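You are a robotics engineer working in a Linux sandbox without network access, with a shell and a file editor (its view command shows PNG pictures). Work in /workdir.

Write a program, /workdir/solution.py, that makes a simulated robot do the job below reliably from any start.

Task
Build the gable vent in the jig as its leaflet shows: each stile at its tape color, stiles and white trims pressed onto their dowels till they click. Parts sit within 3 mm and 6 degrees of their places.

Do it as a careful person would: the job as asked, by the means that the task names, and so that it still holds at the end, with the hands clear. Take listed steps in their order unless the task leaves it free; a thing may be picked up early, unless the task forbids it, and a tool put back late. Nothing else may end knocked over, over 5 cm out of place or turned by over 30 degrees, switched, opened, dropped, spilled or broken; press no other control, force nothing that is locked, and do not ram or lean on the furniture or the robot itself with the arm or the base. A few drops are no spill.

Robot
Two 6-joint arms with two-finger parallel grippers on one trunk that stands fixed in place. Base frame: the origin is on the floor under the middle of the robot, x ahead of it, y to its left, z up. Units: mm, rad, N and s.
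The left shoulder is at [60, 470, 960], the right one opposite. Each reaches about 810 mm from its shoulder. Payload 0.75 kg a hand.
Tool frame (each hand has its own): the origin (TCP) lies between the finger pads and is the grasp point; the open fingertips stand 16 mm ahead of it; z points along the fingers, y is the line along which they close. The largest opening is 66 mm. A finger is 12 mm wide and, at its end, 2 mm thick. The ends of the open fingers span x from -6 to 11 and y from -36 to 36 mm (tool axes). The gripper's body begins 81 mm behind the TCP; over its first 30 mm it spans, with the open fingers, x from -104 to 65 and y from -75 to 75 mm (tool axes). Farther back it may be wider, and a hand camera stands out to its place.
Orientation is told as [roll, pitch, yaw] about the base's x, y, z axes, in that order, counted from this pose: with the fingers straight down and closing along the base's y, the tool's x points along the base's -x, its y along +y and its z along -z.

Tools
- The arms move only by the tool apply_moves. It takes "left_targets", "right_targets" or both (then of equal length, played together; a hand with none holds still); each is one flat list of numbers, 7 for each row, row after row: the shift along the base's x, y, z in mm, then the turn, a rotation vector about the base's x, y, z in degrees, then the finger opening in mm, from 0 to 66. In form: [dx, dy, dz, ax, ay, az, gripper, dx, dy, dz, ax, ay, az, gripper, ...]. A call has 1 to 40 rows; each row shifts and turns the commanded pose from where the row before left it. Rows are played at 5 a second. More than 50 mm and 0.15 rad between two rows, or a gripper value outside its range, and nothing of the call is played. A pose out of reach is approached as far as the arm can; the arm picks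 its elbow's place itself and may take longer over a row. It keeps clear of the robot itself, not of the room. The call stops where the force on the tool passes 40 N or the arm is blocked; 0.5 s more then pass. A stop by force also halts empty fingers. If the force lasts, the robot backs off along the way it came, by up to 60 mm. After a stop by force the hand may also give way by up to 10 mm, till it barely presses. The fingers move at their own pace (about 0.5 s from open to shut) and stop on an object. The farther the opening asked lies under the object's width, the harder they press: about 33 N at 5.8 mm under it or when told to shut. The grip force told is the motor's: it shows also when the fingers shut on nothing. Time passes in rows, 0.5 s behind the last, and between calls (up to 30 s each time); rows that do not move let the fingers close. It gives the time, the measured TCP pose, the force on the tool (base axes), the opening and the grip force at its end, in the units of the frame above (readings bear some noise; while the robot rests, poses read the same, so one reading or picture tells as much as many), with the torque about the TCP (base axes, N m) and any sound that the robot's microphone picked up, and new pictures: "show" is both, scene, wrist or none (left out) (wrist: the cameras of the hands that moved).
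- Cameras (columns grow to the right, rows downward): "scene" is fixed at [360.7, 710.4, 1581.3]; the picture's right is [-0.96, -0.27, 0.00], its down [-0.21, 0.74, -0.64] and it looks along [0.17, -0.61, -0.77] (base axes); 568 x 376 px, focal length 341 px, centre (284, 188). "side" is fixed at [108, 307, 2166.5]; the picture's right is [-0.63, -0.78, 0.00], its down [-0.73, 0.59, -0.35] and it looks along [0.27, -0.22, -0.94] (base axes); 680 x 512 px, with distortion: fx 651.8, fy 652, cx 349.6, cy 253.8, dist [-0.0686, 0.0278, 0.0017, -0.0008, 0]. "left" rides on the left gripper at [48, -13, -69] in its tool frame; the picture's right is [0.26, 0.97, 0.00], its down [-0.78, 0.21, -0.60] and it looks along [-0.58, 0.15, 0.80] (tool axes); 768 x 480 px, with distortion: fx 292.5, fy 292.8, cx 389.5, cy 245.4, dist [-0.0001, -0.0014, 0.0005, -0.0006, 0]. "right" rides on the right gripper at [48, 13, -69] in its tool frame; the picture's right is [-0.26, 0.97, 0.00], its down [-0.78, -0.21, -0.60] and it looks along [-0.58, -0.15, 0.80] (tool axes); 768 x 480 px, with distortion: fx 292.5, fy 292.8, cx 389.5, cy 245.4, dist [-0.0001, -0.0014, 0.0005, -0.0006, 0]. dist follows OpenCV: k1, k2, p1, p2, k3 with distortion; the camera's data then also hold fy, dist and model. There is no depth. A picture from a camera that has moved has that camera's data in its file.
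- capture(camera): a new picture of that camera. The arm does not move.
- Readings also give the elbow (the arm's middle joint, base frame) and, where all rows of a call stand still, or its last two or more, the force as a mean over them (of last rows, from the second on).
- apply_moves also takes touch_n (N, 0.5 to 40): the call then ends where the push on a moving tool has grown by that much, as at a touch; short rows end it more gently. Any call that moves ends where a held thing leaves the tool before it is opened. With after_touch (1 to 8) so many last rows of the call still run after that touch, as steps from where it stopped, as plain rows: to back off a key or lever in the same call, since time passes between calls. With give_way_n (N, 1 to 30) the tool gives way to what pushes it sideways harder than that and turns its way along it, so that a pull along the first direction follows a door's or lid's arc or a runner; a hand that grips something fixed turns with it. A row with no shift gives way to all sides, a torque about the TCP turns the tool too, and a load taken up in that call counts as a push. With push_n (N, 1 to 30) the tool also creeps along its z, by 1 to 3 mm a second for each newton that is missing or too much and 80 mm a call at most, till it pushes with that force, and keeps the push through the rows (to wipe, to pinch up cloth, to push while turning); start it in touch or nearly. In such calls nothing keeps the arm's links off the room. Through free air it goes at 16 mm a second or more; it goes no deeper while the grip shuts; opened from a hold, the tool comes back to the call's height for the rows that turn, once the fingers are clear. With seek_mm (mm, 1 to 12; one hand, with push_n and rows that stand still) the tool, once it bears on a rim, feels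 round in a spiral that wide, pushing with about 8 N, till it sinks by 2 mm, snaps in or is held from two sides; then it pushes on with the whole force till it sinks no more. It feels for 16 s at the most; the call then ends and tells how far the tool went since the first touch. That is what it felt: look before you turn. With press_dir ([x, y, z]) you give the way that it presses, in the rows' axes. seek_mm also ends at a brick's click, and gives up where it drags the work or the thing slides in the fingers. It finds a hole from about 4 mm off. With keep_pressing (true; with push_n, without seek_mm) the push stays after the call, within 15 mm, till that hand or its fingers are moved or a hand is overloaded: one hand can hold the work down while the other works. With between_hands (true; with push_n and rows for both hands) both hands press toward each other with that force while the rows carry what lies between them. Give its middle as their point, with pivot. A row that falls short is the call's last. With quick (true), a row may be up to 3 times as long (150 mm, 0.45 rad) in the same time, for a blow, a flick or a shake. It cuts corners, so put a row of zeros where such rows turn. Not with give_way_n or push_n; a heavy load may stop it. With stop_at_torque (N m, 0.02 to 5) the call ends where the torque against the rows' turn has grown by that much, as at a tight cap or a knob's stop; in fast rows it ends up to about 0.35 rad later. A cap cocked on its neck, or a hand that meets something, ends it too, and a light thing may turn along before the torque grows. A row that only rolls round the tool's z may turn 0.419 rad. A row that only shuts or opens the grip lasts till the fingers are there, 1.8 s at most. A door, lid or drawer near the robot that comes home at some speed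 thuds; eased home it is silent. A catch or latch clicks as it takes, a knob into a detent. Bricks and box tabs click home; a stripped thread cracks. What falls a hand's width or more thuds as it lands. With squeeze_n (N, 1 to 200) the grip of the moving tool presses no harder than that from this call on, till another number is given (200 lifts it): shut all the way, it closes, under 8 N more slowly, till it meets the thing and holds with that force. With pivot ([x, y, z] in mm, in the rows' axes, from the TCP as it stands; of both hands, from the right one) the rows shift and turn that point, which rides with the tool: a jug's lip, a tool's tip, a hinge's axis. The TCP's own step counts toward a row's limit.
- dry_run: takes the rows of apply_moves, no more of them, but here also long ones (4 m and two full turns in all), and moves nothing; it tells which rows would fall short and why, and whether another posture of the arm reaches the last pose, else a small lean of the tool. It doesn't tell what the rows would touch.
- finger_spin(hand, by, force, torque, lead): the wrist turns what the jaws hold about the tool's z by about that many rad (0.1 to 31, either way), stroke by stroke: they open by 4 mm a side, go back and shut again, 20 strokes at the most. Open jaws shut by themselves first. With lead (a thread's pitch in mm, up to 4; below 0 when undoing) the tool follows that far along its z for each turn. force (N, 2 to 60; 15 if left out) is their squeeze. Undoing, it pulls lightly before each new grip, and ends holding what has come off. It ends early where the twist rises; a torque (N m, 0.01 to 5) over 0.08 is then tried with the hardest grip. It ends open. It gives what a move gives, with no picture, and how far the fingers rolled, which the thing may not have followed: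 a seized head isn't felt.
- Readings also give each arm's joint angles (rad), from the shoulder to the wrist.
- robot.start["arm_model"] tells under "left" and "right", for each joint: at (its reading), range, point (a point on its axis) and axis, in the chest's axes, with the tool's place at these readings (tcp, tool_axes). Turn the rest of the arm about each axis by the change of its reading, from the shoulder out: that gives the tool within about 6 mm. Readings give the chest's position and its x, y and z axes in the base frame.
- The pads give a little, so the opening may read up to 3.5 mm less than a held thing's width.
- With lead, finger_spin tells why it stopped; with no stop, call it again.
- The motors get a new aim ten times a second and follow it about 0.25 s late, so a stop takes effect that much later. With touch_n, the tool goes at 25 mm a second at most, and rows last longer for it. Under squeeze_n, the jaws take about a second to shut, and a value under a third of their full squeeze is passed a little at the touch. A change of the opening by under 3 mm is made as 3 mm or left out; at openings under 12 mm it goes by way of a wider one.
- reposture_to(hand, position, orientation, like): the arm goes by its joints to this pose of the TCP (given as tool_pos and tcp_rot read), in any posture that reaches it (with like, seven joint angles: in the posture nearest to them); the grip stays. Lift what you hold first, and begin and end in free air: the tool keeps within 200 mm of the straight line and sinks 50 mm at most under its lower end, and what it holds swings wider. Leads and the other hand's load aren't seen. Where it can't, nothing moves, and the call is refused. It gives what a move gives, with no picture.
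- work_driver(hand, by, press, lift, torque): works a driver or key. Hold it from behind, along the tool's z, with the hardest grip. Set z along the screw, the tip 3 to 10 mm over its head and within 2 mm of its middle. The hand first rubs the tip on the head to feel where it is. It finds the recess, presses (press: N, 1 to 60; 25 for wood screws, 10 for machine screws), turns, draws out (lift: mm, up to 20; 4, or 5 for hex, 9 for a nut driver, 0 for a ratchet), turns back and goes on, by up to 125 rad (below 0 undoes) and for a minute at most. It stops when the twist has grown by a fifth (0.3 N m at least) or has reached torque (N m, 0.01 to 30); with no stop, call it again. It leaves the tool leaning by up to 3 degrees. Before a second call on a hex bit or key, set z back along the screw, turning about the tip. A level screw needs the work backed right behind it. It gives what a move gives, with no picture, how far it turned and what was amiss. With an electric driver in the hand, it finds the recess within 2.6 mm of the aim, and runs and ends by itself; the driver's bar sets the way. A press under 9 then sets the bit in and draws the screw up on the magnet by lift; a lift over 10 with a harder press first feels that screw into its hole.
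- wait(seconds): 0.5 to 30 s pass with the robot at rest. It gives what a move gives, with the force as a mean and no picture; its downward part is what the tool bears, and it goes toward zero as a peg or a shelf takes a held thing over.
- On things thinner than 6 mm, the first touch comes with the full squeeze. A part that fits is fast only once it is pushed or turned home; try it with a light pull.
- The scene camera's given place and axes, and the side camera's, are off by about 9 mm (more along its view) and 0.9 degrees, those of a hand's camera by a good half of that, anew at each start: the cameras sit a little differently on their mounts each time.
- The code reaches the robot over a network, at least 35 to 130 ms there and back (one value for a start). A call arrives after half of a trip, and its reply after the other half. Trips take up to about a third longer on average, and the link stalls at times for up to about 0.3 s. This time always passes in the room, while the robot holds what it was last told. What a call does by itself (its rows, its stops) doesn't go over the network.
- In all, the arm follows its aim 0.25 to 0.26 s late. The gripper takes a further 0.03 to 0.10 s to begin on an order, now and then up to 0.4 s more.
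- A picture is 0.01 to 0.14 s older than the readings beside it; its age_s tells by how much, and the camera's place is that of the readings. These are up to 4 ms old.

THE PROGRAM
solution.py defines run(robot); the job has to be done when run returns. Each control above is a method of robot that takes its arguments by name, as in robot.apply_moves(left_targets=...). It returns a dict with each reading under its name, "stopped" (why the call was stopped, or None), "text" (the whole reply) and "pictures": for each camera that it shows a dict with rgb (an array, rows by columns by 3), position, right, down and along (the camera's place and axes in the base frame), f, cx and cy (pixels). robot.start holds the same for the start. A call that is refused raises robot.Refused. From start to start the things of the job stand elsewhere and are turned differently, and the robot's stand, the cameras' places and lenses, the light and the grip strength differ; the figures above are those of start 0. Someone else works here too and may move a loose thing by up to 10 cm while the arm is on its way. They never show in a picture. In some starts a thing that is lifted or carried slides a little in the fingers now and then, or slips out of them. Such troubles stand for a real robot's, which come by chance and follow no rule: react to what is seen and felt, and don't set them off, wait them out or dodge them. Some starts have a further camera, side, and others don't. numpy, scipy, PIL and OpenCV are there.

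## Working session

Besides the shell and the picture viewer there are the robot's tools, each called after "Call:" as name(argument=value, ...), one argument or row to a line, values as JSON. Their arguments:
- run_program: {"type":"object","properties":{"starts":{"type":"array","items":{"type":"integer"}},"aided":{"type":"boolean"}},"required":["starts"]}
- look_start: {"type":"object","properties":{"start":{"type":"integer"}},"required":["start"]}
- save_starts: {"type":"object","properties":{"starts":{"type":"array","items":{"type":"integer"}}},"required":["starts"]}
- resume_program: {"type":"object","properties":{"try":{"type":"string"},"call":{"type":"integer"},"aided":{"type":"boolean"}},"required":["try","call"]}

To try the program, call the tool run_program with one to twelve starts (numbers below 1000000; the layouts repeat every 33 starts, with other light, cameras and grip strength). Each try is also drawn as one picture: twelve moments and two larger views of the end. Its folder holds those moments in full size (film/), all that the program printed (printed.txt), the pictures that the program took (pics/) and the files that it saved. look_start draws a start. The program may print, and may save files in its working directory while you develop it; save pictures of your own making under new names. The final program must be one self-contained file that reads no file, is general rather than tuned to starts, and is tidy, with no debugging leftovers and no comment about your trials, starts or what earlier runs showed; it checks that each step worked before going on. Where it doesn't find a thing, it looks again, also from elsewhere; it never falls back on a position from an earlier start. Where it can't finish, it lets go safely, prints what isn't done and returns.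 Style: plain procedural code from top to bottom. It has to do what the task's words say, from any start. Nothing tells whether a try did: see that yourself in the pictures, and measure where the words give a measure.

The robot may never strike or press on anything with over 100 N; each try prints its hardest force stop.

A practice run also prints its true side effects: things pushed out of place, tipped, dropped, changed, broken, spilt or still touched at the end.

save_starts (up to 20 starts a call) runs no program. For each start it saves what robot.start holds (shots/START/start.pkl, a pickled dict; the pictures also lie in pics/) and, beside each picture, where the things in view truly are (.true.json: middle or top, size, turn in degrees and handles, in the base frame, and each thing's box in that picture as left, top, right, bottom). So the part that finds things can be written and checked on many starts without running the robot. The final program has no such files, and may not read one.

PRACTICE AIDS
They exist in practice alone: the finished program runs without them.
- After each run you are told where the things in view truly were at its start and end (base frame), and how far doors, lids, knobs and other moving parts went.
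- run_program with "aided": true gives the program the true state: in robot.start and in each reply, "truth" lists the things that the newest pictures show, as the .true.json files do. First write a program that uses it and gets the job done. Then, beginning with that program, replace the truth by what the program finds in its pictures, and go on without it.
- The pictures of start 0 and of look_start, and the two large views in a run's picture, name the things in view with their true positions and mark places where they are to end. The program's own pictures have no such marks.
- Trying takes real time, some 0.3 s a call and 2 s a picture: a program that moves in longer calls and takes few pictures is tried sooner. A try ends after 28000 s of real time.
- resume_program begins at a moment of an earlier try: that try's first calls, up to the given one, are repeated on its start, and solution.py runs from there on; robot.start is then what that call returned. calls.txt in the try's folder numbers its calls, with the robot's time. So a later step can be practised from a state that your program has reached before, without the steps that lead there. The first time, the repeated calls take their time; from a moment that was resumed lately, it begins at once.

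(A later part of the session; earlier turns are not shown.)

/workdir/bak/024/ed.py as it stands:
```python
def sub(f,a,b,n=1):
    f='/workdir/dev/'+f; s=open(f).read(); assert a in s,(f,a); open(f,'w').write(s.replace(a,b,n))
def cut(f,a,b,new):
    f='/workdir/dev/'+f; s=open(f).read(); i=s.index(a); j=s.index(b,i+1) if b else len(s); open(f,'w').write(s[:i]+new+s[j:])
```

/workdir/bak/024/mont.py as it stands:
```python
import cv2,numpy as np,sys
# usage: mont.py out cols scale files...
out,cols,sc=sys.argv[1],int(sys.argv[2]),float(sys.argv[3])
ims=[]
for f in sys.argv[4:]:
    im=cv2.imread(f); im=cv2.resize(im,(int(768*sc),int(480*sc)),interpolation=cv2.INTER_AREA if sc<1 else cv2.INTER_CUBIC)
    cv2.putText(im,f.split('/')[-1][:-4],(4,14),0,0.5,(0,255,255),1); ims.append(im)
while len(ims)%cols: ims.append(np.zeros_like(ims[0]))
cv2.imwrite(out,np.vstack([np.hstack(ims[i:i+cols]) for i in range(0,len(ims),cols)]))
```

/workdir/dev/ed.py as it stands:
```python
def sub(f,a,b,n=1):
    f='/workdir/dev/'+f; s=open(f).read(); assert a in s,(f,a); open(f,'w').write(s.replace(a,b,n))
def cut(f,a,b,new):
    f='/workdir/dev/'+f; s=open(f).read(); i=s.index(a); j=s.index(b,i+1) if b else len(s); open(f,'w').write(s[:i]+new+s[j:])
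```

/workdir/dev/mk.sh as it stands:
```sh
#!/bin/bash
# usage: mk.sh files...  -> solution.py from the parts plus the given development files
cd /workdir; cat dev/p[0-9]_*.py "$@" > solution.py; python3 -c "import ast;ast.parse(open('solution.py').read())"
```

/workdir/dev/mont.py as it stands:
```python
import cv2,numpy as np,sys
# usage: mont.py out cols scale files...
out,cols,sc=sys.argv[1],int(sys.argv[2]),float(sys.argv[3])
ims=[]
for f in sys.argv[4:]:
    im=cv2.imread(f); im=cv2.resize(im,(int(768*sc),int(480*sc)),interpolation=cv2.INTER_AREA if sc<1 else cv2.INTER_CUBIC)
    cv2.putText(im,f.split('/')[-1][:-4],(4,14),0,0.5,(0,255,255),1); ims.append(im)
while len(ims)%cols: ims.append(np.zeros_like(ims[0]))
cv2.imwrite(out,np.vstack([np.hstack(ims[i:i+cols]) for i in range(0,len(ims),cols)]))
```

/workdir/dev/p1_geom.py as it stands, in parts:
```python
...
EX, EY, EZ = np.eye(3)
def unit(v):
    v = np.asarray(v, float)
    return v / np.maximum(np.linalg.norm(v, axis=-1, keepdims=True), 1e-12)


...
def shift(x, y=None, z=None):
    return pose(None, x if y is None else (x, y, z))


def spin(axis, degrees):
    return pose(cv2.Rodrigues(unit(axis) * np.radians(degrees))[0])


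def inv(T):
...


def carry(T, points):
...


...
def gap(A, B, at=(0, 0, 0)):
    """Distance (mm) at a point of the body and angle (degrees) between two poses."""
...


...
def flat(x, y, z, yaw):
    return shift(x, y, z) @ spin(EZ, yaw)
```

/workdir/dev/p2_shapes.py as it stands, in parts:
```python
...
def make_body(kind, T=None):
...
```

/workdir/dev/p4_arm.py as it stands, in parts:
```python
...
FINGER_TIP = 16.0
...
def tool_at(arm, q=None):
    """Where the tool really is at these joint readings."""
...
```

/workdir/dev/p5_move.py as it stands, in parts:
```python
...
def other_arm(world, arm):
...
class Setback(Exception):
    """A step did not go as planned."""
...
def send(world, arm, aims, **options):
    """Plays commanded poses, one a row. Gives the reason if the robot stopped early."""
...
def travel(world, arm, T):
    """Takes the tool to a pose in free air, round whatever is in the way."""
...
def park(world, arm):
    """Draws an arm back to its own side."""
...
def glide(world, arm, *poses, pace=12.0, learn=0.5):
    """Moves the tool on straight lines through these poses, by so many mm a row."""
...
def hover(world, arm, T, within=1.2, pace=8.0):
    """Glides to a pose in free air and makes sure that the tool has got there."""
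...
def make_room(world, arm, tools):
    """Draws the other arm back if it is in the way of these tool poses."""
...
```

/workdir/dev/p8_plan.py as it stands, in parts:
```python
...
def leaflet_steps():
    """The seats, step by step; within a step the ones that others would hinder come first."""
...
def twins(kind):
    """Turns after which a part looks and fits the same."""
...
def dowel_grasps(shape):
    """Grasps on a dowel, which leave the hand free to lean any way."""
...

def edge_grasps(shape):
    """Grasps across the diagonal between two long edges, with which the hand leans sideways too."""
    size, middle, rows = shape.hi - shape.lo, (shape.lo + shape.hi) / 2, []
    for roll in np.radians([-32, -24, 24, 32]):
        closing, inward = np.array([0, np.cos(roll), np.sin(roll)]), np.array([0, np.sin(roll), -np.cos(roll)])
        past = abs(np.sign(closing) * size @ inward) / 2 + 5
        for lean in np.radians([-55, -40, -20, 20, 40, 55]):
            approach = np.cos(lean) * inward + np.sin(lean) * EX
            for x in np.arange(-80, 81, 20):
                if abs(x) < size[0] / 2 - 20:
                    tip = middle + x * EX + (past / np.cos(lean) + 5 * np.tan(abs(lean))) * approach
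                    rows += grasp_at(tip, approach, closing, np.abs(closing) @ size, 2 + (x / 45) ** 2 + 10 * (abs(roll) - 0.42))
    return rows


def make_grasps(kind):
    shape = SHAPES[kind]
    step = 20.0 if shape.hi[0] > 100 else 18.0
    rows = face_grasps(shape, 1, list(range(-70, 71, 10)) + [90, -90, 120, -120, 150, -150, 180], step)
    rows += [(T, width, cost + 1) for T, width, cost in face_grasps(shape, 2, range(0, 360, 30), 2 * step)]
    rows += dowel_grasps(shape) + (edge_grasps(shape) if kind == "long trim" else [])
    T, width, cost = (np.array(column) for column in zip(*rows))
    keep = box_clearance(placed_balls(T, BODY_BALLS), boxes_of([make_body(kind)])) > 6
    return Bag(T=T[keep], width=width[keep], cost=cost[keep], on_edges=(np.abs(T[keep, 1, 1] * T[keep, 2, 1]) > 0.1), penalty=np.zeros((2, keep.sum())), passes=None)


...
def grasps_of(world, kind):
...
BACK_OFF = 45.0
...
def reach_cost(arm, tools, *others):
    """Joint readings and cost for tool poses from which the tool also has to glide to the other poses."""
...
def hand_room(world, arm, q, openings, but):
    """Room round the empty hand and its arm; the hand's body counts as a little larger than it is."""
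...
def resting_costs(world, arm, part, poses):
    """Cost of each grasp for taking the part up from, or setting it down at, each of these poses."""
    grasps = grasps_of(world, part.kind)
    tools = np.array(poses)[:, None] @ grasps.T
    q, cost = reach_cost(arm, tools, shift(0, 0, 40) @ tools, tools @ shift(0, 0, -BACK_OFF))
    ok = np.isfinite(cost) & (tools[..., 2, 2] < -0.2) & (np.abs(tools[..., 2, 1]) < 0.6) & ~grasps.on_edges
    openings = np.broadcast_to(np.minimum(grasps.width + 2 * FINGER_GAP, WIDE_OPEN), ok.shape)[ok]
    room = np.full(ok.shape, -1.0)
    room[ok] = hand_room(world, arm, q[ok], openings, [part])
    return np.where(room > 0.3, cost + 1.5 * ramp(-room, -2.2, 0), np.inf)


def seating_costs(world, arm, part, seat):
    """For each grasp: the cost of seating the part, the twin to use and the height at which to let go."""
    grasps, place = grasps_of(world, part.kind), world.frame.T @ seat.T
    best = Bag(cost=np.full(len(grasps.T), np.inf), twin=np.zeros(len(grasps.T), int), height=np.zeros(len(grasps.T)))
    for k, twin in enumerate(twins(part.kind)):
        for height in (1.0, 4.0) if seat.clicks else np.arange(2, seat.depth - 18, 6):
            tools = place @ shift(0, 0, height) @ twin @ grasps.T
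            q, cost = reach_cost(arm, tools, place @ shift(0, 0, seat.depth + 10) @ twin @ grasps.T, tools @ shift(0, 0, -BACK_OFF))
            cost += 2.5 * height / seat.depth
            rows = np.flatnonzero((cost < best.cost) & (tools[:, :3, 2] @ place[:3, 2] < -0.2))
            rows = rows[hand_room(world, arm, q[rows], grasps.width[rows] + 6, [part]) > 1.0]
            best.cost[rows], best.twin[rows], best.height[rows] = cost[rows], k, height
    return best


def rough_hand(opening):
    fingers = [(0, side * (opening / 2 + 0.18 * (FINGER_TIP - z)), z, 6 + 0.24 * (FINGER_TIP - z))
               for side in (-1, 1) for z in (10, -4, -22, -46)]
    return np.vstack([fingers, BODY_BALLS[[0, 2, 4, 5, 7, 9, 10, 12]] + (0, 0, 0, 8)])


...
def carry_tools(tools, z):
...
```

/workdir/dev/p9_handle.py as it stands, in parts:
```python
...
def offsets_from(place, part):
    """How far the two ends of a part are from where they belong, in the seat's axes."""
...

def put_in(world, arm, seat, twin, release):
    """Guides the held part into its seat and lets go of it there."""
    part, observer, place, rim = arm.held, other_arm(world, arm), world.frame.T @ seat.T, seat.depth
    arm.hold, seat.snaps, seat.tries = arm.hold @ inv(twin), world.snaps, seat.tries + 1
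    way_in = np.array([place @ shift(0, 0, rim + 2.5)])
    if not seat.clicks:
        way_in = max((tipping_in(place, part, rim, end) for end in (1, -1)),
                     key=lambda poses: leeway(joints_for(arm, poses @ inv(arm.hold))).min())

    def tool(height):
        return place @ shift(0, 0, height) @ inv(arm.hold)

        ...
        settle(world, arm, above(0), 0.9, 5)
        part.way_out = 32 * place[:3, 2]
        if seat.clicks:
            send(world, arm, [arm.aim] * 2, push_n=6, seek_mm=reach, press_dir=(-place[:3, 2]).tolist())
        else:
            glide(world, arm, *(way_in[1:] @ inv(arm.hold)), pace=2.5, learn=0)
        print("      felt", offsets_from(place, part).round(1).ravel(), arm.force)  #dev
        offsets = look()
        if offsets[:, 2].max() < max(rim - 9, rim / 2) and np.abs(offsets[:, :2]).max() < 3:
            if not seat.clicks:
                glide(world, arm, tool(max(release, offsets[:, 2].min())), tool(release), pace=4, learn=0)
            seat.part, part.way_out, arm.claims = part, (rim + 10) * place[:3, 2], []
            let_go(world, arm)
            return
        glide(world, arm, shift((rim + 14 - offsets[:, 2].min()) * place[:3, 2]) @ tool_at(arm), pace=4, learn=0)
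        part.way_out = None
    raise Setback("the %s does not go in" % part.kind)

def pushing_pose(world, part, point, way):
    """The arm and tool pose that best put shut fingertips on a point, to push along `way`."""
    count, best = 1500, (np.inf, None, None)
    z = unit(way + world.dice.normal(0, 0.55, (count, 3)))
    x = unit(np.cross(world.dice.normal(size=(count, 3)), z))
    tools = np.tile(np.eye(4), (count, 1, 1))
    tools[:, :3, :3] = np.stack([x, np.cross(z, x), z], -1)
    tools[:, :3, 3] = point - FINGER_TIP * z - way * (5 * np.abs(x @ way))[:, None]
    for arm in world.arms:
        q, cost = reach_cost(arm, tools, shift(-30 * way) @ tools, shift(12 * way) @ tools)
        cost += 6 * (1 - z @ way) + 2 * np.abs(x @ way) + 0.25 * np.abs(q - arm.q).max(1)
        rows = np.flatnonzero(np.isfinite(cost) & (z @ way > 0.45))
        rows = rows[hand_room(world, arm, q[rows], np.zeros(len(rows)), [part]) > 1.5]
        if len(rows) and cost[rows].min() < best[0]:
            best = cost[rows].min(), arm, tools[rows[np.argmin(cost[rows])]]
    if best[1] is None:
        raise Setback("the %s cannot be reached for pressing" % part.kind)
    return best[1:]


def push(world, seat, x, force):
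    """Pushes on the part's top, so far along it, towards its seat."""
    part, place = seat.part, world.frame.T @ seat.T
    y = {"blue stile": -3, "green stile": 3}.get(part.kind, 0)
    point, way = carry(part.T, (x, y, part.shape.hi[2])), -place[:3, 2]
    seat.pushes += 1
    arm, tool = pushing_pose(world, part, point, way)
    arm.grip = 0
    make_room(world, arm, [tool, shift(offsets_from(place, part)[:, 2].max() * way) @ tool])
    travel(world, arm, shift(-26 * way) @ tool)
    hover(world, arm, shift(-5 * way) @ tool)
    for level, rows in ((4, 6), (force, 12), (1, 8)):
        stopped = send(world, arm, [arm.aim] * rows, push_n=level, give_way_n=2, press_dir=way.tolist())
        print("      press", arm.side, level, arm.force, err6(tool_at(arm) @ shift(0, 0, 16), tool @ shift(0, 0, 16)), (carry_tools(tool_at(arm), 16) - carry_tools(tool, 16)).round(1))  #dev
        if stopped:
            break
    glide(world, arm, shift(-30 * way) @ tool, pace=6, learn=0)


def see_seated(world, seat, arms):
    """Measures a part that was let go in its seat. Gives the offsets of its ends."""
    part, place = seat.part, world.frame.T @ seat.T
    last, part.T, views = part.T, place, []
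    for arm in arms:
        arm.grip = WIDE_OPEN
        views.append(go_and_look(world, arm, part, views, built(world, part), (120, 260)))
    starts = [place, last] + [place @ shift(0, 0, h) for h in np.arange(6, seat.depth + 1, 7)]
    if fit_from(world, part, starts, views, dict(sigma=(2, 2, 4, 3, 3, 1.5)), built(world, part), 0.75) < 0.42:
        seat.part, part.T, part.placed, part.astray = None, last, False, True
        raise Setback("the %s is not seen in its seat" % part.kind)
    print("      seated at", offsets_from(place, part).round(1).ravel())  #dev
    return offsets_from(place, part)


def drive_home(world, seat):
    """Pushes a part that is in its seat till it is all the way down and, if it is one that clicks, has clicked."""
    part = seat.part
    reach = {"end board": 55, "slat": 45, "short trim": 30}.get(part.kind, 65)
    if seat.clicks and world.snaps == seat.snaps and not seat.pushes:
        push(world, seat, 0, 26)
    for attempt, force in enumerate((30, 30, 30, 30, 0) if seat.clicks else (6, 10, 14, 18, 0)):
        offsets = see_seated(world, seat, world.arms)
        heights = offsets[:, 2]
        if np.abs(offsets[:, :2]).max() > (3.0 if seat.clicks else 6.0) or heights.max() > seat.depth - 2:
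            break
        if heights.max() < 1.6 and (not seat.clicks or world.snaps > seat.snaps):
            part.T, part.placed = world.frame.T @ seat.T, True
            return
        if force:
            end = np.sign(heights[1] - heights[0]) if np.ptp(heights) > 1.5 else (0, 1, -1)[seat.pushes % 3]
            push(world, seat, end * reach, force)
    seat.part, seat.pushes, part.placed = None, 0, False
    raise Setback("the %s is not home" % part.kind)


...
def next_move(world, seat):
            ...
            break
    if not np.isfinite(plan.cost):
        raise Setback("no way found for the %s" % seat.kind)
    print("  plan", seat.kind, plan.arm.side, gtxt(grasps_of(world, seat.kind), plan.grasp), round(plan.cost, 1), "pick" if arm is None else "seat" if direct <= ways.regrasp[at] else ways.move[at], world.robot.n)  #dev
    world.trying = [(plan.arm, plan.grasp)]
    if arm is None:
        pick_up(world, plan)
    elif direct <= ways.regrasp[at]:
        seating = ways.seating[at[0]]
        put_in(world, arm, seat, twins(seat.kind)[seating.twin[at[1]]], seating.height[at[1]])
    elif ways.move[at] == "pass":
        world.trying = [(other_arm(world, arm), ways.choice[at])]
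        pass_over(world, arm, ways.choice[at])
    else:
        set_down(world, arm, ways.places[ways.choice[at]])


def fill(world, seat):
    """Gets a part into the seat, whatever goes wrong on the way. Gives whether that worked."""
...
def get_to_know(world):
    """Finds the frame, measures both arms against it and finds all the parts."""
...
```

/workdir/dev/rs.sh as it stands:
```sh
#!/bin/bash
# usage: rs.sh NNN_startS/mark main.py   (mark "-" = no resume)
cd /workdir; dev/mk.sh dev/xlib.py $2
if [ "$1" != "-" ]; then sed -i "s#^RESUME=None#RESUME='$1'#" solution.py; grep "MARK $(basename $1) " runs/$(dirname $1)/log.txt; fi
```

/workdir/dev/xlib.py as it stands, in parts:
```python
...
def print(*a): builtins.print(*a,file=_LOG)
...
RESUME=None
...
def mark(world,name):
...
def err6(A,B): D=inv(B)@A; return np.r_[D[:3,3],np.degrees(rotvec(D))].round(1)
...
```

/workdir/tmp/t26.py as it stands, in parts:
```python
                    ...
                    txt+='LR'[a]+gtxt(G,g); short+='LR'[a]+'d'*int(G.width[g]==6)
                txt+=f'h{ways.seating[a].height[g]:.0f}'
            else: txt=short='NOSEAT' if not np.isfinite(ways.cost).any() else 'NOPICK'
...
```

```bash
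cd /workdir; cat > tmp/e1.py <<'E'
exec(open('/workdir/dev/ed.py').read())
cut('p8_plan.py','def edge_grasps','def make_grasps','')
sub('p8_plan.py','rows += dowel_grasps(shape) + (edge_grasps(shape) if kind == "long trim" else [])','rows += dowel_grasps(shape)')
sub('p8_plan.py',' on_edges=(np.abs(T[keep, 1, 1] * T[keep, 2, 1]) > 0.1),','')
sub('p8_plan.py',' & ~grasps.on_edges','')
cut('p8_plan.py','def seating_costs','def rough_hand','''def entries(seat):
    """The ways to leave a part in its seat, as (tilt, height, cost).

    A long trim that no hand can hold level over its dowels is hung on their tips, tilted towards the robot."""
    heights = (1.0, 4.0) if seat.clicks else np.arange(2, seat.depth - 18, 6)
    tilts = (-24, -18, -12, 12, 18, 24) if seat.kind == "long trim" else ()
    return [(0, h, 2.5 * h / seat.depth) for h in heights] + [(t, seat.depth - 3.0, 5 + abs(t) / 6) for t in tilts]


def tilted(world, seat, tilt):
    return world.frame.T @ seat.T @ shift(0, 0, seat.depth) @ spin(EX, tilt) @ shift(0, 0, -seat.depth)


def seating_costs(world, arm, part, seat):
    """For each grasp: the cost of seating the part, with the twin and tilt to use and the height at which to let go."""
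    grasps = grasps_of(world, part.kind)
    best = Bag(cost=np.full(len(grasps.T), np.inf), entry=np.zeros((len(grasps.T), 3)))
    for k, twin in enumerate(twins(part.kind)):
        for tilt, height, extra in entries(seat):
            place = tilted(world, seat, tilt)
            tools = place @ shift(0, 0, height) @ twin @ grasps.T
            q, cost = reach_cost(arm, tools, place @ shift(0, 0, seat.depth + 10) @ twin @ grasps.T, tools @ shift(0, 0, -BACK_OFF))
            rows = np.flatnonzero((cost + extra < best.cost) & (tools[:, :3, 2] @ place[:3, 2] < -0.2))
            rows = rows[hand_room(world, arm, q[rows], grasps.width[rows] + 6, [part]) > 1.0]
            best.cost[rows], best.entry[rows] = cost[rows] + extra, (k, tilt, height)
    return best


''')
sub('p9_handle.py','''        seating = ways.seating[at[0]]
        put_in(world, arm, seat, twins(seat.kind)[seating.twin[at[1]]], seating.height[at[1]])''','''        put_in(world, arm, seat, *ways.seating[at[0]].entry[at[1]])''')
sub('p9_handle.py','def put_in(world, arm, seat, twin, release):','def put_in(world, arm, seat, twin, tilt, release):')
sub('p9_handle.py','''other_arm(world, arm), world.frame.T @ seat.T, seat.depth
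    arm.hold, seat.snaps, seat.tries = arm.hold @ inv(twin), world.snaps''','''other_arm(world, arm), tilted(world, seat, tilt), seat.depth
    print("      entry", twin, tilt, release)  #dev
    arm.hold, seat.snaps, seat.tries = arm.hold @ inv(twins(seat.kind)[int(twin)]), world.snaps''')
sub('p9_handle.py','''        if offsets[:, 2].max() < max(rim - 9, rim / 2) and''','''        if offsets[:, 2].max() < (rim - 2 if tilt else max(rim - 9, rim / 2)) and''')
cut('p9_handle.py','def pushing_pose','def see_seated','''def pushing_pose(world, part, point, way):
    """The cost, arm and tool pose that best put shut fingertips on a point, to push along `way`."""
    count, best = 2500, (np.inf, None, None)
    z = unit(way + world.dice.normal(0, 0.6, (count, 3)))
    x = unit(np.cross(world.dice.normal(size=(count, 3)), z))
    tools = np.tile(np.eye(4), (count, 1, 1))
    tools[:, :3, :3] = np.stack([x, np.cross(z, x), z], -1)
    tools[:, :3, 3] = point - FINGER_TIP * z - way * (5 * np.abs(x @ way))[:, None]
    for arm in world.arms:
        q, cost = reach_cost(arm, tools, shift(-30 * way) @ tools, shift(12 * way) @ tools)
        cost += 6 * (1 - z @ way) + 2 * np.abs(x @ way) + 0.25 * np.abs(q - arm.q).max(1)
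        rows = np.flatnonzero(np.isfinite(cost) & (z @ way > 0.45))
        rows = rows[hand_room(world, arm, q[rows], np.zeros(len(rows)), [part]) > 1.5]
        if len(rows) and cost[rows].min() < best[0]:
            best = cost[rows].min(), arm, tools[rows[np.argmin(cost[rows])]]
    return best


def push(world, seat, wished, force):
    """Pushes on the part's top towards its seat, as near the wished place along it as a hand can."""
    part, place = seat.part, world.frame.T @ seat.T
    y, way = {"blue stile": -3, "green stile": 3}.get(part.kind, 0), -place[:3, 2]
    options = []
    for x in wished + np.array([0, -28, 28, -56, 56] if part.shape.hi[0] > 100 else [0, -12, 12]):
        if abs(x) < part.shape.hi[0] - 15:
            cost, arm, tool = pushing_pose(world, part, carry(part.T, (x, y, part.shape.hi[2])), way)
            options.append(Bag(cost=cost + abs(x - wished) / 25, arm=arm, tool=tool, x=x))
    best = min(options, key=lambda option: option.cost)
    if best.arm is None:
        raise Setback("the %s cannot be reached for pressing" % part.kind)
    arm, tool = best.arm, best.tool
    print("      push at", best.x, "cost", round(best.cost, 1), "lean", round(np.degrees(np.arccos(tool[:3, 2] @ way))))  #dev
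    arm.grip, seat.pushes = 0, seat.pushes + 1
    make_room(world, arm, [tool, shift(offsets_from(place, part)[:, 2].max() * way) @ tool])
    travel(world, arm, shift(-26 * way) @ tool)
    hover(world, arm, shift(-5 * way) @ tool)
    for level, rows in ((4, 6), (force, 12), (1, 8)):
        stopped = send(world, arm, [arm.aim] * rows, push_n=level, give_way_n=2, press_dir=way.tolist())
        print("      press", arm.side, level, arm.force, err6(tool_at(arm) @ shift(0, 0, 16), tool @ shift(0, 0, 16)), (carry_tools(tool_at(arm), 16) - carry_tools(tool, 16)).round(1))  #dev
        if stopped:
            break
    glide(world, arm, shift(-30 * way) @ tool, pace=6, learn=0)


''')
sub('p9_handle.py','''    if seat.clicks and world.snaps == seat.snaps and not seat.pushes:
''','''    level = gap(part.T, world.frame.T @ seat.T)[1] < 6
    if seat.clicks and level and world.snaps == seat.snaps and not seat.pushes:
''')
sub('p9_handle.py','heights.max() > seat.depth - 2:','heights.max() > seat.depth - 1.5:')
sub('p9_handle.py','''    print("      seated at", offsets_from(place, part).round(1).ravel())  #dev''','''    print("      seated at", offsets_from(place, part).round(1).ravel(), err6(part.T, place)[3:])  #dev''')
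E
python tmp/e1.py; sed -i "s/txt+=f'h{ways.seating\[a\].height\[g\]:.0f}'/txt+=f'h{ways.seating[a].entry[g,2]:.0f}t{ways.seating[a].entry[g,1]:.0f}'/" tmp/t26.py
(OMP_NUM_THREADS=1 python tmp/t26.py v 0 5 9 > tmp/p0.txt 2>&1 & OMP_NUM_THREADS=1 python tmp/t26.py v 25 26 29 > tmp/p1.txt 2>&1; wait); cat tmp/p0.txt tmp/p1.txt | awk -F'|' '{print $1,$2,$5,$14,$15}'
```

```text
0   [580. -20.]   gr 14 Lw22x3a30>Rw6x80a0h1t0   lo 23 Lw40x-20a20>Rw40x60a-40h7t24   lo 5 Lw40x20a-20h1t0 
5   [580.  30.]   gr 18 Lw6x-81a17h1t0   lo 19 Lw40x60a-40h7t24   lo 3 Lw40x-0a20h1t0 
9   [580. -20.]   gr 21 Lw22x-1a-10_Lw22x3a30>Rw6x80a0h1t0   lo 23 Lw40x-20a30>Rw40x60a-40h7t24   lo 5 Lw40x-20a20h1t0 
{'green stile': 602, 'blue stile': 602, 'end board': 654, 'slat': 380, 'long trim': 412, 'short trim': 236}    
25   [580.  80.]   gr 10 Lw6x-80a0h1t0   lo 15 Lw40x-20a20h7t24   lo 3 Lw40x-0a20h1t0 
26   [580.  30.]   gr 11 Lw6x-80a0h1t0   lo 20 Lw40x-80a20h7t24   lo 3 Lw40x-0a20h1t0 
29   [530.  30.]   gr 10 Lw6x-80a0h1t0   lo 13 Lw40x-20a20h7t24   lo 3 Lw40x-0a20h1t0 
{'green stile': 602, 'blue stile': 602, 'end board': 654, 'slat': 380, 'long trim': 412, 'short trim': 236}    
```

```bash
cd /workdir; cat > dev/x9.py <<'E'
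def main(world):
    if not RESUME:
        world.frame=make_body('frame',flat(500,0,740,-90)); world.parts=[]; world.grasps={}; world.steps=leaflet_steps(); world.trying=[]
        get_to_know(world); mark(world,'known')
    S=[s for st in world.steps for s in st]
    for k in (0,9):
        if not fill(world,S[k]): builtins.print('GAVE UP',k,S[k].kind); return
        mark(world,f'seat{k}')
    for arm in world.arms: park(world,arm)
    builtins.print('DONE')
E
dev/rs.sh - dev/x9.py
```

```text
(no output)
```

Call:
run_program(
  starts=[0,5,25],
  aided=true,
)

```text
start 0: the program ran to its end; ended at 287 s after 142 calls; force stops 0; side effects: gv stile1 is still touched; picture: runs/025_start0/film.png
truly, at the start (base frame, mm): end board middle [638.0, -321.0, 773.0], turned -103.0 degrees; end board middle [671.0, -328.0, 773.0], turned -103.0 degrees; cedar slat middle [472.0, -283.0, 770.0], turned -103.0 degrees; cedar slat middle [505.0, -291.0, 770.0], turned -103.0 degrees; cedar slat middle [538.0, -298.0, 770.0], turned -103.0 degrees; cedar slat middle [572.0, -306.0, 770.0], turned -103.0 degrees; cedar slat middle [605.0, -313.0, 770.0], turned -103.0 degrees; blue taped stile middle [594.0, 169.0, 767.0], turned 0.0 degrees; green taped stile middle [642.0, 236.0, 767.0], turned 11.0 degrees; long trim middle [563.0, 323.0, 749.0], turned -3.0 degrees; long trim middle [556.0, 429.0, 749.0], turned 162.0 degrees; short trim middle [509.0, -491.0, 749.0], turned 172.0 degrees; short trim middle [639.0, -485.0, 749.0], turned -94.0 degrees; screen frame middle [580.0, -20.0, 753.0], turned -90.0 degrees; slat rack middle [572.0, -306.0, 750.0], turned -103.0 degrees
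truly, at the end (base frame, mm): end board middle [640.0, -322.0, 773.0], turned -103.0 degrees; end board middle [671.0, -329.0, 773.0], turned -103.0 degrees; cedar slat middle [472.0, -283.0, 770.0], turned -103.0 degrees; cedar slat middle [503.0, -298.0, 770.0], turned -103.0 degrees; cedar slat middle [538.0, -298.0, 770.0], turned -103.0 degrees; cedar slat middle [571.0, -306.0, 770.0], turned -103.0 degrees; cedar slat middle [603.0, -313.0, 771.0], turned -103.0 degrees; blue taped stile middle [594.0, 169.0, 767.0], turned 0.0 degrees; green taped stile middle [653.0, -176.0, 805.0], turned 75.0 degrees; long trim middle [563.0, 323.0, 749.0], turned -3.0 degrees; long trim middle [556.0, 429.0, 749.0], turned 162.0 degrees; short trim middle [509.0, -491.0, 749.0], turned 172.0 degrees; short trim middle [639.0, -485.0, 749.0], turned -94.0 degrees; screen frame middle [580.0, -20.0, 753.0], turned -90.0 degrees; gable vent leaflet middle [858.0, -62.0, 873.0], turned -95.0 degrees; slat rack middle [572.0, -306.0, 750.0], turned -103.0 degrees
GAVE UP 0 green stile

start 5: the program ran to its end; ended at 369 s after 173 calls; force stops 0; side effects: none; picture: runs/025_start5/film.png
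truly, at the start (base frame, mm): end board middle [653.0, -244.0, 773.0], turned -92.0 degrees; end board middle [687.0, -245.0, 773.0], turned -92.0 degrees; cedar slat middle [483.0, -239.0, 770.0], turned -92.0 degrees; cedar slat middle [517.0, -240.0, 770.0], turned -92.0 degrees; cedar slat middle [551.0, -241.0, 770.0], turned -92.0 degrees; cedar slat middle [585.0, -242.0, 770.0], turned -92.0 degrees; cedar slat middle [619.0, -243.0, 770.0], turned -92.0 degrees; blue taped stile middle [707.0, 239.0, 767.0], turned -7.0 degrees; green taped stile middle [624.0, 299.0, 767.0], turned 2.0 degrees; long trim middle [535.0, 390.0, 749.0], turned 180.0 degrees; long trim middle [551.0, 533.0, 749.0], turned 18.0 degrees; short trim middle [553.0, -364.0, 749.0], turned 10.0 degrees; short trim middle [572.0, -475.0, 749.0], turned 0.0 degrees; screen frame middle [580.0, 30.0, 753.0], turned -90.0 degrees; slat rack middle [585.0, -242.0, 750.0], turned -92.0 degrees
truly, at the end (base frame, mm): end board middle [653.0, -244.0, 773.0], turned -92.0 degrees; end board middle [687.0, -245.0, 773.0], turned -92.0 degrees; cedar slat middle [483.0, -239.0, 770.0], turned -92.0 degrees; cedar slat middle [517.0, -240.0, 770.0], turned -92.0 degrees; cedar slat middle [551.0, -241.0, 770.0], turned -92.0 degrees; cedar slat middle [585.0, -242.0, 770.0], turned -92.0 degrees; cedar slat middle [619.0, -243.0, 770.0], turned -92.0 degrees; blue taped stile middle [707.0, 239.0, 767.0], turned -7.0 degrees; green taped stile middle [658.0, 31.0, 779.0], turned -90.0 degrees; long trim middle [535.0, 390.0, 749.0], turned 180.0 degrees; long trim middle [661.0, 31.0, 805.0], turned -90.0 degrees; short trim middle [553.0, -364.0, 749.0], turned 10.0 degrees; short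 trim middle [572.0, -475.0, 749.0], turned 0.0 degrees; slat rack middle [585.0, -242.0, 750.0], turned -92.0 degrees
DONE

start 25: the program ran to its end; ended at 611 s after 309 calls; force stops 0; side effects: none; picture: runs/025_start25/film.png
truly, at the start (base frame, mm): end board middle [607.0, -180.0, 773.0], turned -80.0 degrees; end board middle [640.0, -174.0, 773.0], turned -80.0 degrees; cedar slat middle [440.0, -210.0, 770.0], turned -80.0 degrees; cedar slat middle [473.0, -204.0, 770.0], turned -80.0 degrees; cedar slat middle [506.0, -198.0, 770.0], turned -80.0 degrees; cedar slat middle [540.0, -192.0, 770.0], turned -80.0 degrees; cedar slat middle [573.0, -186.0, 770.0], turned -80.0 degrees; blue taped stile middle [599.0, 263.0, 767.0], turned -1.0 degrees; green taped stile middle [609.0, 340.0, 767.0], turned -1.0 degrees; long trim middle [583.0, 394.0, 749.0], turned 2.0 degrees; long trim middle [601.0, 500.0, 749.0], turned -8.0 degrees; short trim middle [517.0, -372.0, 749.0], turned 151.0 degrees; short trim middle [746.0, -279.0, 749.0], turned -135.0 degrees; screen frame middle [580.0, 80.0, 753.0], turned -90.0 degrees; slat rack middle [540.0, -192.0, 750.0], turned -80.0 degrees
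truly, at the end (base frame, mm): end board middle [607.0, -180.0, 773.0], turned -80.0 degrees; end board middle [640.0, -174.0, 773.0], turned -80.0 degrees; cedar slat middle [440.0, -210.0, 770.0], turned -80.0 degrees; cedar slat middle [473.0, -204.0, 770.0], turned -80.0 degrees; cedar slat middle [506.0, -198.0, 770.0], turned -80.0 degrees; cedar slat middle [540.0, -192.0, 770.0], turned -80.0 degrees; cedar slat middle [573.0, -186.0, 770.0], turned -80.0 degrees; blue taped stile middle [599.0, 263.0, 767.0], turned -1.0 degrees; green taped stile middle [658.0, 81.0, 779.0], turned -90.0 degrees; long trim middle [661.0, 81.0, 805.0], turned -90.0 degrees; long trim middle [601.0, 500.0, 749.0], turned -8.0 degrees; short trim middle [517.0, -372.0, 749.0], turned 151.0 degrees; short trim middle [746.0, -279.0, 749.0], turned -135.0 degrees; slat rack middle [540.0, -192.0, 750.0], turned -80.0 degrees
DONE
```

```bash
cd /workdir; for s in 0 5; do echo "=== $s"; sed -n '/MARK known/,$p' runs/025_start$s/log.txt | grep -v " fit " | cut -c1-190; done
```

```text
=== 0
MARK known 60
  plan green stile left w22x3a30 14.4 pick 60
      resting green stile [ 0.4 -0.7 -0.4  0.  -0.1 -0.1] True
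      resting green stile [-0.9 -0.1 -0.8 -0.3  0.3 -0.2] True
      closed left 21.2 of 22.0 squeeze 33.0
  plan green stile left w22x3a30 14.4 pass 70
      hold change [-0.6 -0.1  1.   0.8 -1.  -0.6]
      hold change [-0.2 -0.4 -0.8  0.   0.   0.1]
      closed right 0.0 of 6.0 squeeze 25.8
green stile: the fingers did not close on the green stile
SETBACK 84 78 [([482.0, 30.0, 834.0], -12, [795.0, 873.0])]
  plan green stile left w22x3a30 14.9 pass 86
      hold change [ 0.1 -0.1  0.9 -0.7  0.6  0.5]
      hold change [ 0.7 -0.7 -0.6 -0.2 -0.1  0.4]
      closed right 4.8 of 6.0 squeeze 33.3
  plan green stile right w6x80a0 11.4 seat 103
      entry 0.0 0.0 4.0
green stile: the green stile is not seen in the hand
SETBACK 113 85 [([653.0, -177.0, 815.0], 73, [778.0, 853.0])]
  plan green stile right w6x80a0 13.4 seat 114
      entry 0.0 0.0 4.0
green stile: the green stile is not seen in the hand
SETBACK 120 87 [([653.0, -177.0, 807.0], 75, [768.0, 846.0])]
  plan green stile right w6x80a0 15.4 seat 121
      entry 0.0 0.0 4.0
green stile: the green stile is not seen in the hand
SETBACK 127 89 [([653.0, -177.0, 806.0], 75, [765.0, 846.0])]
  plan green stile right w6x80a0 17.4 seat 128
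      entry 0.0 0.0 4.0
green stile: the green stile is not seen in the hand
SETBACK 134 91 [([653.0, -176.0, 806.0], 75, [764.0, 848.0])]
  plan green stile right w6x80a0 19.4 seat 135
      entry 0.0 0.0 4.0
green stile: the green stile is not seen in the hand
SETBACK 141 93 [([653.0, -176.0, 805.0], 75, [762.0, 848.0])]
=== 5
MARK known 57
  plan green stile left w6x-81a17 17.7 pick 57
      resting green stile [ 0.5  0.3 -0.1  0.   0.3  0. ] True
      resting green stile [ 0.7 -1.7  0.3  0.1 -0.3 -0. ] True
      closed left 4.9 of 6.0 squeeze 33.1
  plan green stile left w6x-81a17 17.5 seat 66
      entry 0.0 0.0 1.0
      hold change [-1.2 -0.7 -1.4  0.2  0.5 -0.4]
      hold change [-0.7 -0.  -0.3 -0.1  0.2 -0. ]
      seen at [-0.2  1.  20.6 -0.2 -0.5 19.1]
  >> 93 the left tool went since the first touch: [-5.1, -0.3, 0.0]
      felt [ 4.5  2.6 14.3  4.5  3.  19.7] [-1.1  0.2  7.4]
      hold change [-0.6  1.  -2.6  1.9  1.4 -1.3]
      seen at [ 3.9  5.8 14.2  3.9  2.1 14.8]
      hold change [ 0.6  3.3  1.4  3.1 -1.   0.4]
      seen at [ 0.8  2.8 18.9  0.8  3.6 21.9]
  >> 107 the left tool went since the first touch: [-0.2, -0.5, -0.9] | heard: snap | stopped in row 2 (left hand): it sank and bears again, or is held from two sides; the commanded pose is 
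      felt [ 0.5  2.5 -0.1  0.5  3.9  0.8] [-3.6  2.   0.7]
      hold change [-1.3 -4.3 -1.  -1.3  0.3 -0.7]
      seen at [-0.8 -0.6 -0.7 -0.8 -1.5 -0.7]
      seated at [-0.3  2.1 -0.2 -0.3 -0.6  0.6] [ 0.8 -0.3 -0.8]
MARK seat0 117
  plan long trim left w40x-60a40 18.8 pick 117
      resting long trim [-0.3  1.4  0.1 -0.6  0.2 -0.4] True
      resting long trim [-0.4 -2.3 -1.2 -0.3 -0.1  0.1] True
      closed left 39.5 of 40.0 squeeze 33.6
  plan long trim left w40x-60a40 17.2 seat 131
      entry 0.0 24.0 7.0
      hold change [ 0.1 -0.   1.1  0.7 -0.2  0.4]
      hold change [ 0.1  0.1 -0.3  0.  -0.1 -0. ]
      seen at [ 0.  -0.9 16.6  0.  -1.  16.8]
  >> 145 left hand out of reach, approached as far as the arm can: row 2 (row 2: joint 2 at its end (1 is at the shoulder); short by 0.0 mm and 0.0 rad) | the left tool went since the first 
      felt [ 1.1 -0.6  0.3  0.9  1.5  7.5] [-7.4  0.9  4.5]
      hold change [-1.2 -1.   0.7 -1.8  1.9 -0.7]
      seen at [-0.2 -0.3  4.1 -0.2 -0.7  5.1]
      seated at [0.1 0.5 1.4 0.1 0.6 1.6] [ 0.2 -0.1  0.1]
      push at -28 cost 4.1 lean 46
      press left 4 [ 0.8 -0.7  0.6] [-0.7  4.8 -1.3 -1.2 -0.2 -0.3] [ 1.8 -1.5  4.4]
  >> 161 heard: snap
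      press left 30 [-8.4  6.5 22.9] [-2.1 12.2 14.7 -7.4 -0.8 -0.2] [ 16.3 -10.1  -1.3]
      press left 1 [ 4.8 -3.8  8.5] [-0.2  5.7  7.7 -5.  -0.4 -0. ] [ 8.4 -4.3 -1.2]
      seated at [0.  0.2 0.8 0.  0.1 0.5] [ 0.1  0.1 -0. ]
MARK seat9 170
```

```bash
cd /workdir; ls runs/025_start0 runs/025_start0/film | tr '\n' ' '; sed -n '84,115p' runs/025_start0/calls.txt | cut -c1-150; python dev/mont.py tmp/m.jpg 3 0.65 $(ls runs/025_start0/v07[6-9]* runs/025_start0/v08[0-5]* | head -9)
```

```text
runs/025_start0: calls.txt f071.pkl f072.pkl f074.pkl f076.pkl f079.pkl f081.pkl f084.pkl f086.pkl f088.pkl f090.pkl f092.pkl film film.png known.pkl log.txt pics printed.txt solution.py v001_spot.jpg v002_spot.jpg v003_spot.jpg v004_spot.jpg v005_spot.jpg v006_spot.jpg v007_spot.jpg v008_spot.jpg v009_spot.jpg v010_spot.jpg v011_spot.jpg v012_spot.jpg v013_sight.jpg v014_spot.jpg v015_spot.jpg v016_spot.jpg v017_spot.jpg v018_sight.jpg v019_sight.jpg v020_sight.jpg v021_sight.jpg v022_sight.jpg v023_spot.jpg v024_spot.jpg v025_spot.jpg v026_spot.jpg v027_spot.jpg v028_spot.jpg v029_sight.jpg v030_spot.jpg v031_spot.jpg v032_spot.jpg v033_spot.jpg v034_spot.jpg v035_spot.jpg v036_sight.jpg v037_sight.jpg v038_sight.jpg v039_sight.jpg v040_sight.jpg v041_rack.jpg v042_rack.jpg v043_rack.jpg v044_rack.jpg v045_rack.jpg v046_rack.jpg v047_leaflet.jpg v048_search.jpg v049_search.jpg v050_search.jpg v051_search.jpg v052_search.jpg v053_search.jpg v054_search.jpg v055_search.jpg v056_search.jpg v057_search.jpg v058_search.jpg v059_search.jpg v060_search.jpg v061_search.jpg v062_search.jpg v063_search.jpg v064_search.jpg v065_search.jpg v066_search.jpg v067_search.jpg v068_search.jpg v069_search.jpg v070_search.jpg v071_fit.jpg v072_fit.jpg v073_fit.jpg v074_fit.jpg v075_fit.jpg v076_fit.jpg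 v077_fit.jpg v078_fit.jpg v079_fit.jpg v080_fit.jpg v081_fit.jpg v082_fit.jpg v083_fit.jpg v084_fit.jpg v085_fit.jpg v086_fit.jpg v087_fit.jpg v088_fit.jpg v089_fit.jpg v090_fit.jpg v091_fit.jpg v092_fit.jpg v093_fit.jpg world.pkl  runs/025_start0/film: 00_0s.png 01_27s.png 02_51s.png 03_63s.png 04_93s.png 05_113s.png 06_138s.png 07_189s.png 08_225s.png 09_253s.png 10_275s.png 11_287s.png 84 198.1 s apply_moves
85 198.2 s capture
86 201.0 s apply_moves
87 202.0 s reposture_to
88 205.4 s apply_moves
89 206.2 s reposture_to
90 208.1 s apply_moves
91 208.2 s capture
92 212.9 s apply_moves
93 213.0 s capture
94 220.3 s apply_moves
95 220.4 s capture
96 220.5 s capture
97 222.1 s apply_moves
98 223.9 s apply_moves
99 224.8 s apply_moves
100 226.2 s apply_moves
101 227.6 s apply_moves
102 229.4 s apply_moves
103 230.4 s apply_moves
104 236.5 s apply_moves
105 238.6 s apply_moves
106 247.2 s apply_moves
107 253.2 s apply_moves
108 254.5 s apply_moves
109 255.3 s apply_moves
110 256.1 s apply_moves
111 256.2 s capture
112 260.0 s apply_moves
113 260.1 s capture
114 262.2 s capture
115 263.1 s reposture_to
```

View /workdir/tmp/m.jpg

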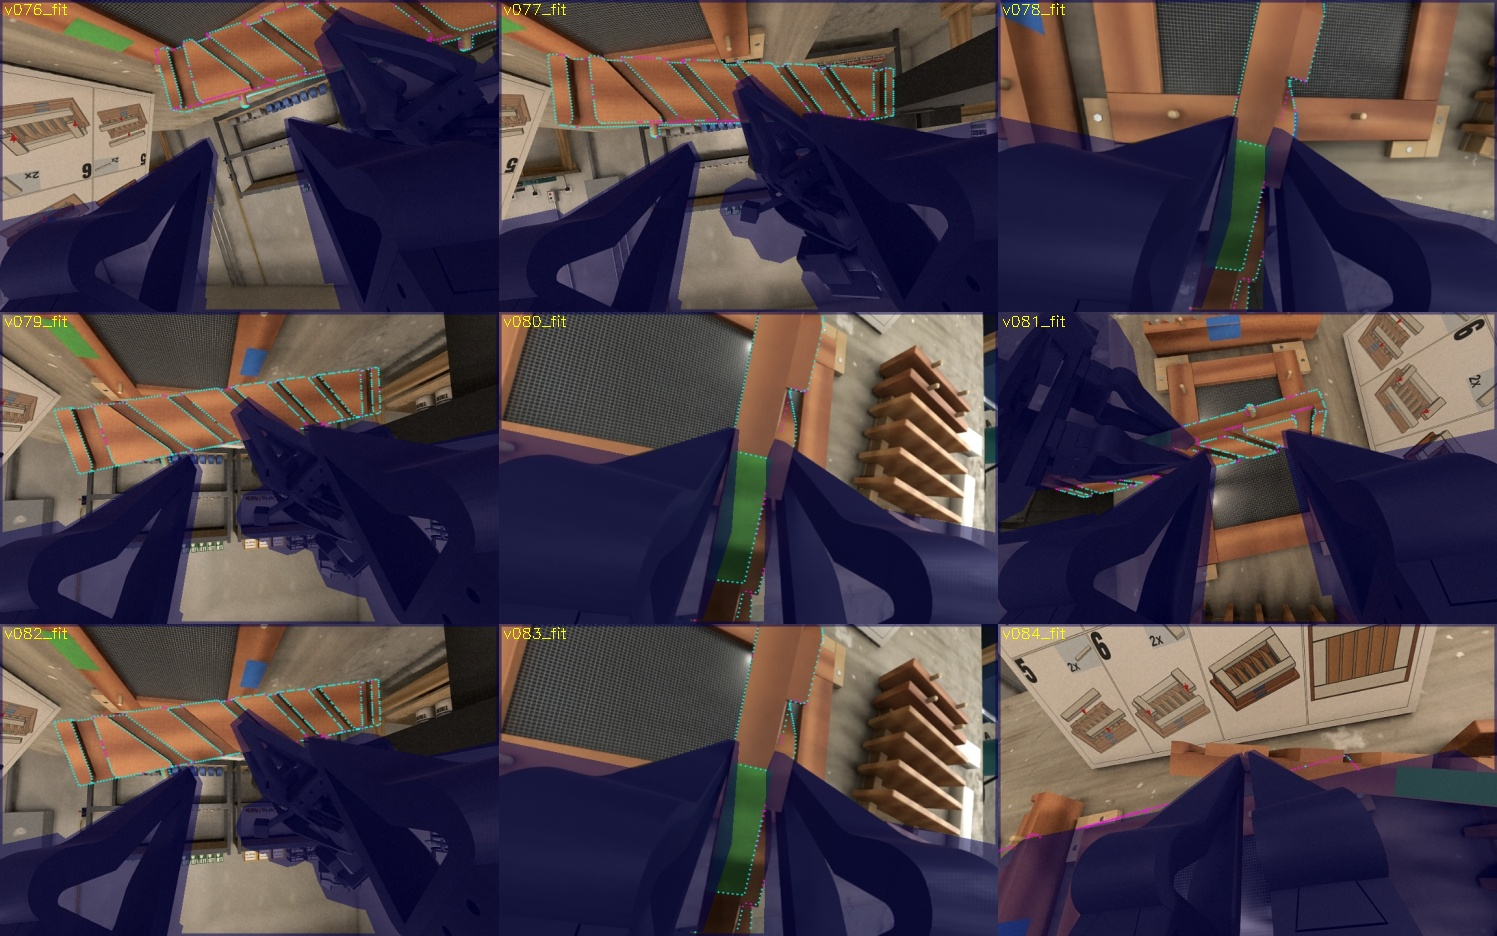

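```bash
cd /workdir; sed -n '/MARK known/,$p' runs/025_start25/log.txt | grep -v " fit " | cut -c1-170
```

```text
MARK known 57
  plan green stile left w6x-80a0 10.7 pick 57
      resting green stile [ 0.1 -0.2 -0.3 -1.2  0.1 -0.3] True
      resting green stile [ 1.  -0.2  0.6  1.  -0.4  0.2] True
      closed left 4.6 of 6.0 squeeze 33.0
  plan green stile left w6x-80a0 10.7 seat 72
      entry 0.0 0.0 1.0
      hold change [-1.6 -0.4 -1.1  0.8  0.2 -0.4]
      hold change [0.  0.1 0.4 0.2 0.2 0.1]
      seen at [-0.1  0.2 21.1 -0.1  1.1 20.2]
  >> 92 the left tool went since the first touch: [2.2, -1.9, -1.9]
      felt [ 4.8 12.7 12.2  4.8 10.  17. ] [ 1.6 -2.6  7.5]
      hold change [-3.7  7.9 -6.8 -6.3  4.6  8.7]
      seen at [ 2.4  6.6 13.3  0.3 32.7  3. ]
      hold change [ 1.5  8.4  4.8  5.8 -3.   3.3]
      seen at [ 3.5  2.6 19.6  2.9 12.6 30.9]
  >> 107 the left tool went since the first touch: [-3.7, 3.4, 0.2]
      felt [-2.9 -1.1  1.9 -3.   1.2  4.6] [-1.   0.8  4.1]
      hold change [ 2.7 -0.7  1.6 -0.1 -0.9 -0.9]
      seen at [-0.2 -0.3  2.1 -0.3 -1.   7.6]
green stile: the left hand does not get to its place
SETBACK 122 86 [([662.0, 82.0, 797.0], -89, [766.0, 828.0])]
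  plan green stile left w6x-80a10 19.4 seat 124
      entry 0.0 0.0 1.0
      hold change [ 0.2  5.1  1.2  6.  -1.4  0.5]
      hold change [ 0.5 -1.   1.   0.1 -0.2 -0.2]
      seen at [ 1.1 -1.2 20.9  1.1 -1.4 21.5]
  >> 139 the left tool went since the first touch: [-2.1, -1.1, -8.7] | stopped in row 2 (left hand): it sank and bears again, or is held from two sides; the commanded po
      felt [2.5 6.3 2.1 2.4 6.4 5.6] [-1.1  1.1  3. ]
      hold change [-2.2 -4.7 -2.9 -5.1  0.7 -0.1]
      seen at [0.3 1.8 0.1 0.3 1.6 1.4]
      push at -28 cost 3.3 lean 44
      press left 4 [-3.6  2.1  2. ] [-2.2 -8.6 -1.7  1.4 -0.4  0.2] [ 5.4 -0.8  7.2]
  >> 158 heard: snap
      press left 26 [-7.   4.1 20.5] [ -8.3 -10.6  16.5   7.   -1.   -0.8] [20.5 -3.5 -4.5]
      press left 1 [ 2.8 -1.7  5.1] [-8.3 -6.9 12.2  4.7 -0.7 -0.9] [15.8 -0.4 -3.9]
      seated at [-0.2  0.3  0.  -0.2  0.2  0.4] [ 0.2 -0.1 -0. ]
MARK seat0 167
  plan long trim left w40x-40a20 15.8 pick 167
      resting long trim [-0.4  1.4 -0.5  0.2 -0.3 -0. ] True
      resting long trim [ 0.5 -1.5  1.3  0.3  0.1 -0.2] True
      closed left 39.3 of 40.0 squeeze 33.0
  plan long trim left w40x-40a20 15.8 seat 178
      entry 0.0 24.0 7.0
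      hold change [ 0.2  1.5 -1.2  1.   0.   0.1]
      hold change [-0.4 -0.5  0.5  0.1 -0.  -0.2]
      seen at [-1.1 -0.6 16.  -1.1 -1.2 15.6]
  >> 204 left hand out of reach, approached as far as the arm can: row 2 (row 2: joint 2 at its end (1 is at the shoulder); short by 0.0 mm and 0.0 rad) | the left tool w
      felt [ 6.  12.6  7.6  5.8 18.8 15.2] [-3.  -0.8  9.9]
      hold change [-2.8  0.5 -0.8 -1.   2.2 -0.1]
      seen at [ 3.1 13.2 10.5  3.  19.1 10.7]
      hold change [ 0.9 -2.6  1.5 -0.3 -0.4 -0.2]
      seen at [ 1.4 -4.  15.7  1.4 -3.9 17.3]
  >> 220 the left tool went since the first touch: [3.6, -0.3, 1.9]
      felt [ 2.1  5.6  5.2  1.8 -3.  11.5] [-0.7 -3.1  7.4]
      hold change [-0.9  0.6 -2.4  0.   1.8  1.8]
      seen at [1.2 3.2 5.8 1.2 0.6 6.1]
      hold change [ 5.6  0.6 -1.3  0.3 -0.1 -0.1]
      seen at [ 5.3  0.7 14.1  5.3 -0.1 14.7]
  >> 236 left hand out of reach, approached as far as the arm can: row 2 (row 2: joint 2 at its end (1 is at the shoulder); short by 0.0 mm and 0.0 rad) | the left tool w
      felt [10.9  2.3  6.1 10.7  8.6  9.7] [ 5.2 -1.3  5.4]
      hold change [-6.  -0.9  2.6 -0.6  1.2 -1.7]
      seen at [ 4.8  3.9 10.8  4.8  4.6 10.1]
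long trim: the long trim does not go in
SETBACK 239 111 [([647.0, 75.0, 810.0], -90, [793.0, 828.0]), ([601.0, 500.0, 749.0], -8, [740.0, 758.0])]
  plan long trim left w40x-40a20 17.8 seat 241
      entry 0.0 24.0 7.0
      hold change [-0.1  0.2  0.5  0.1 -1.1 -0.1]
      hold change [ 1.6  0.1 -1.3  2.4 -0.  -0.2]
      seen at [ 1.   0.3 15.4  1.  -0.1 15.1]
  >> 259 left hand out of reach, approached as far as the arm can: row 2 (row 2: joint 2 at its end (1 is at the shoulder); short by 0.0 mm and 0.0 rad) | the left tool w
      felt [ 3.7 10.7  6.6  3.5 18.1 13. ] [-0.4 -2.   7.8]
      hold change [-2.5  0.4  0.5 -1.7  1.8 -0. ]
      seen at [ 1.1 11.  10.1  1.  18.4 10.3]
      hold change [ 0.1 -1.6  0.3 -0.3 -0.4 -0.5]
      seen at [ 1.3 -1.9 15.8  1.3 -2.9 17.6]
  >> 276 the left tool went since the first touch: [1.2, 0.0, -3.0]
      felt [ 1.   0.3  3.2  1.  -1.5  4.1] [-8.9  3.9  5.2]
      hold change [-1.2 -0.   2.3 -0.6  0.3  0.4]
      seen at [-0.2 -0.2  6.  -0.2 -0.8  5.8]
      seated at [0.2 0.9 1.8 0.2 0.7 1.4] [ 0.4  0.1 -0.1]
      push at 0 cost 2.7 lean 44
      press left 4 [ 1.1 -0.8  0.7] [-1.1  6.2 -1.3 -1.7 -0.4 -0.1] [ 3.4 -1.3  5.3]
  >> 298 heard: snap
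      press left 30 [-1.8  2.7 21.5] [ 1.8 15.3 16.9 -7.7 -1.7  0. ] [21.7 -6.5 -2.3]
      press left 1 [ 8.2 -3.1  8.3] [ 8.4 11.5 11.4 -4.7 -0.6 -0.6] [18.   2.1 -2.2]
      seated at [ 0.   0.1  0.2  0.   0.6 -0.3] [1.  0.2 0.1]
MARK seat9 307
```

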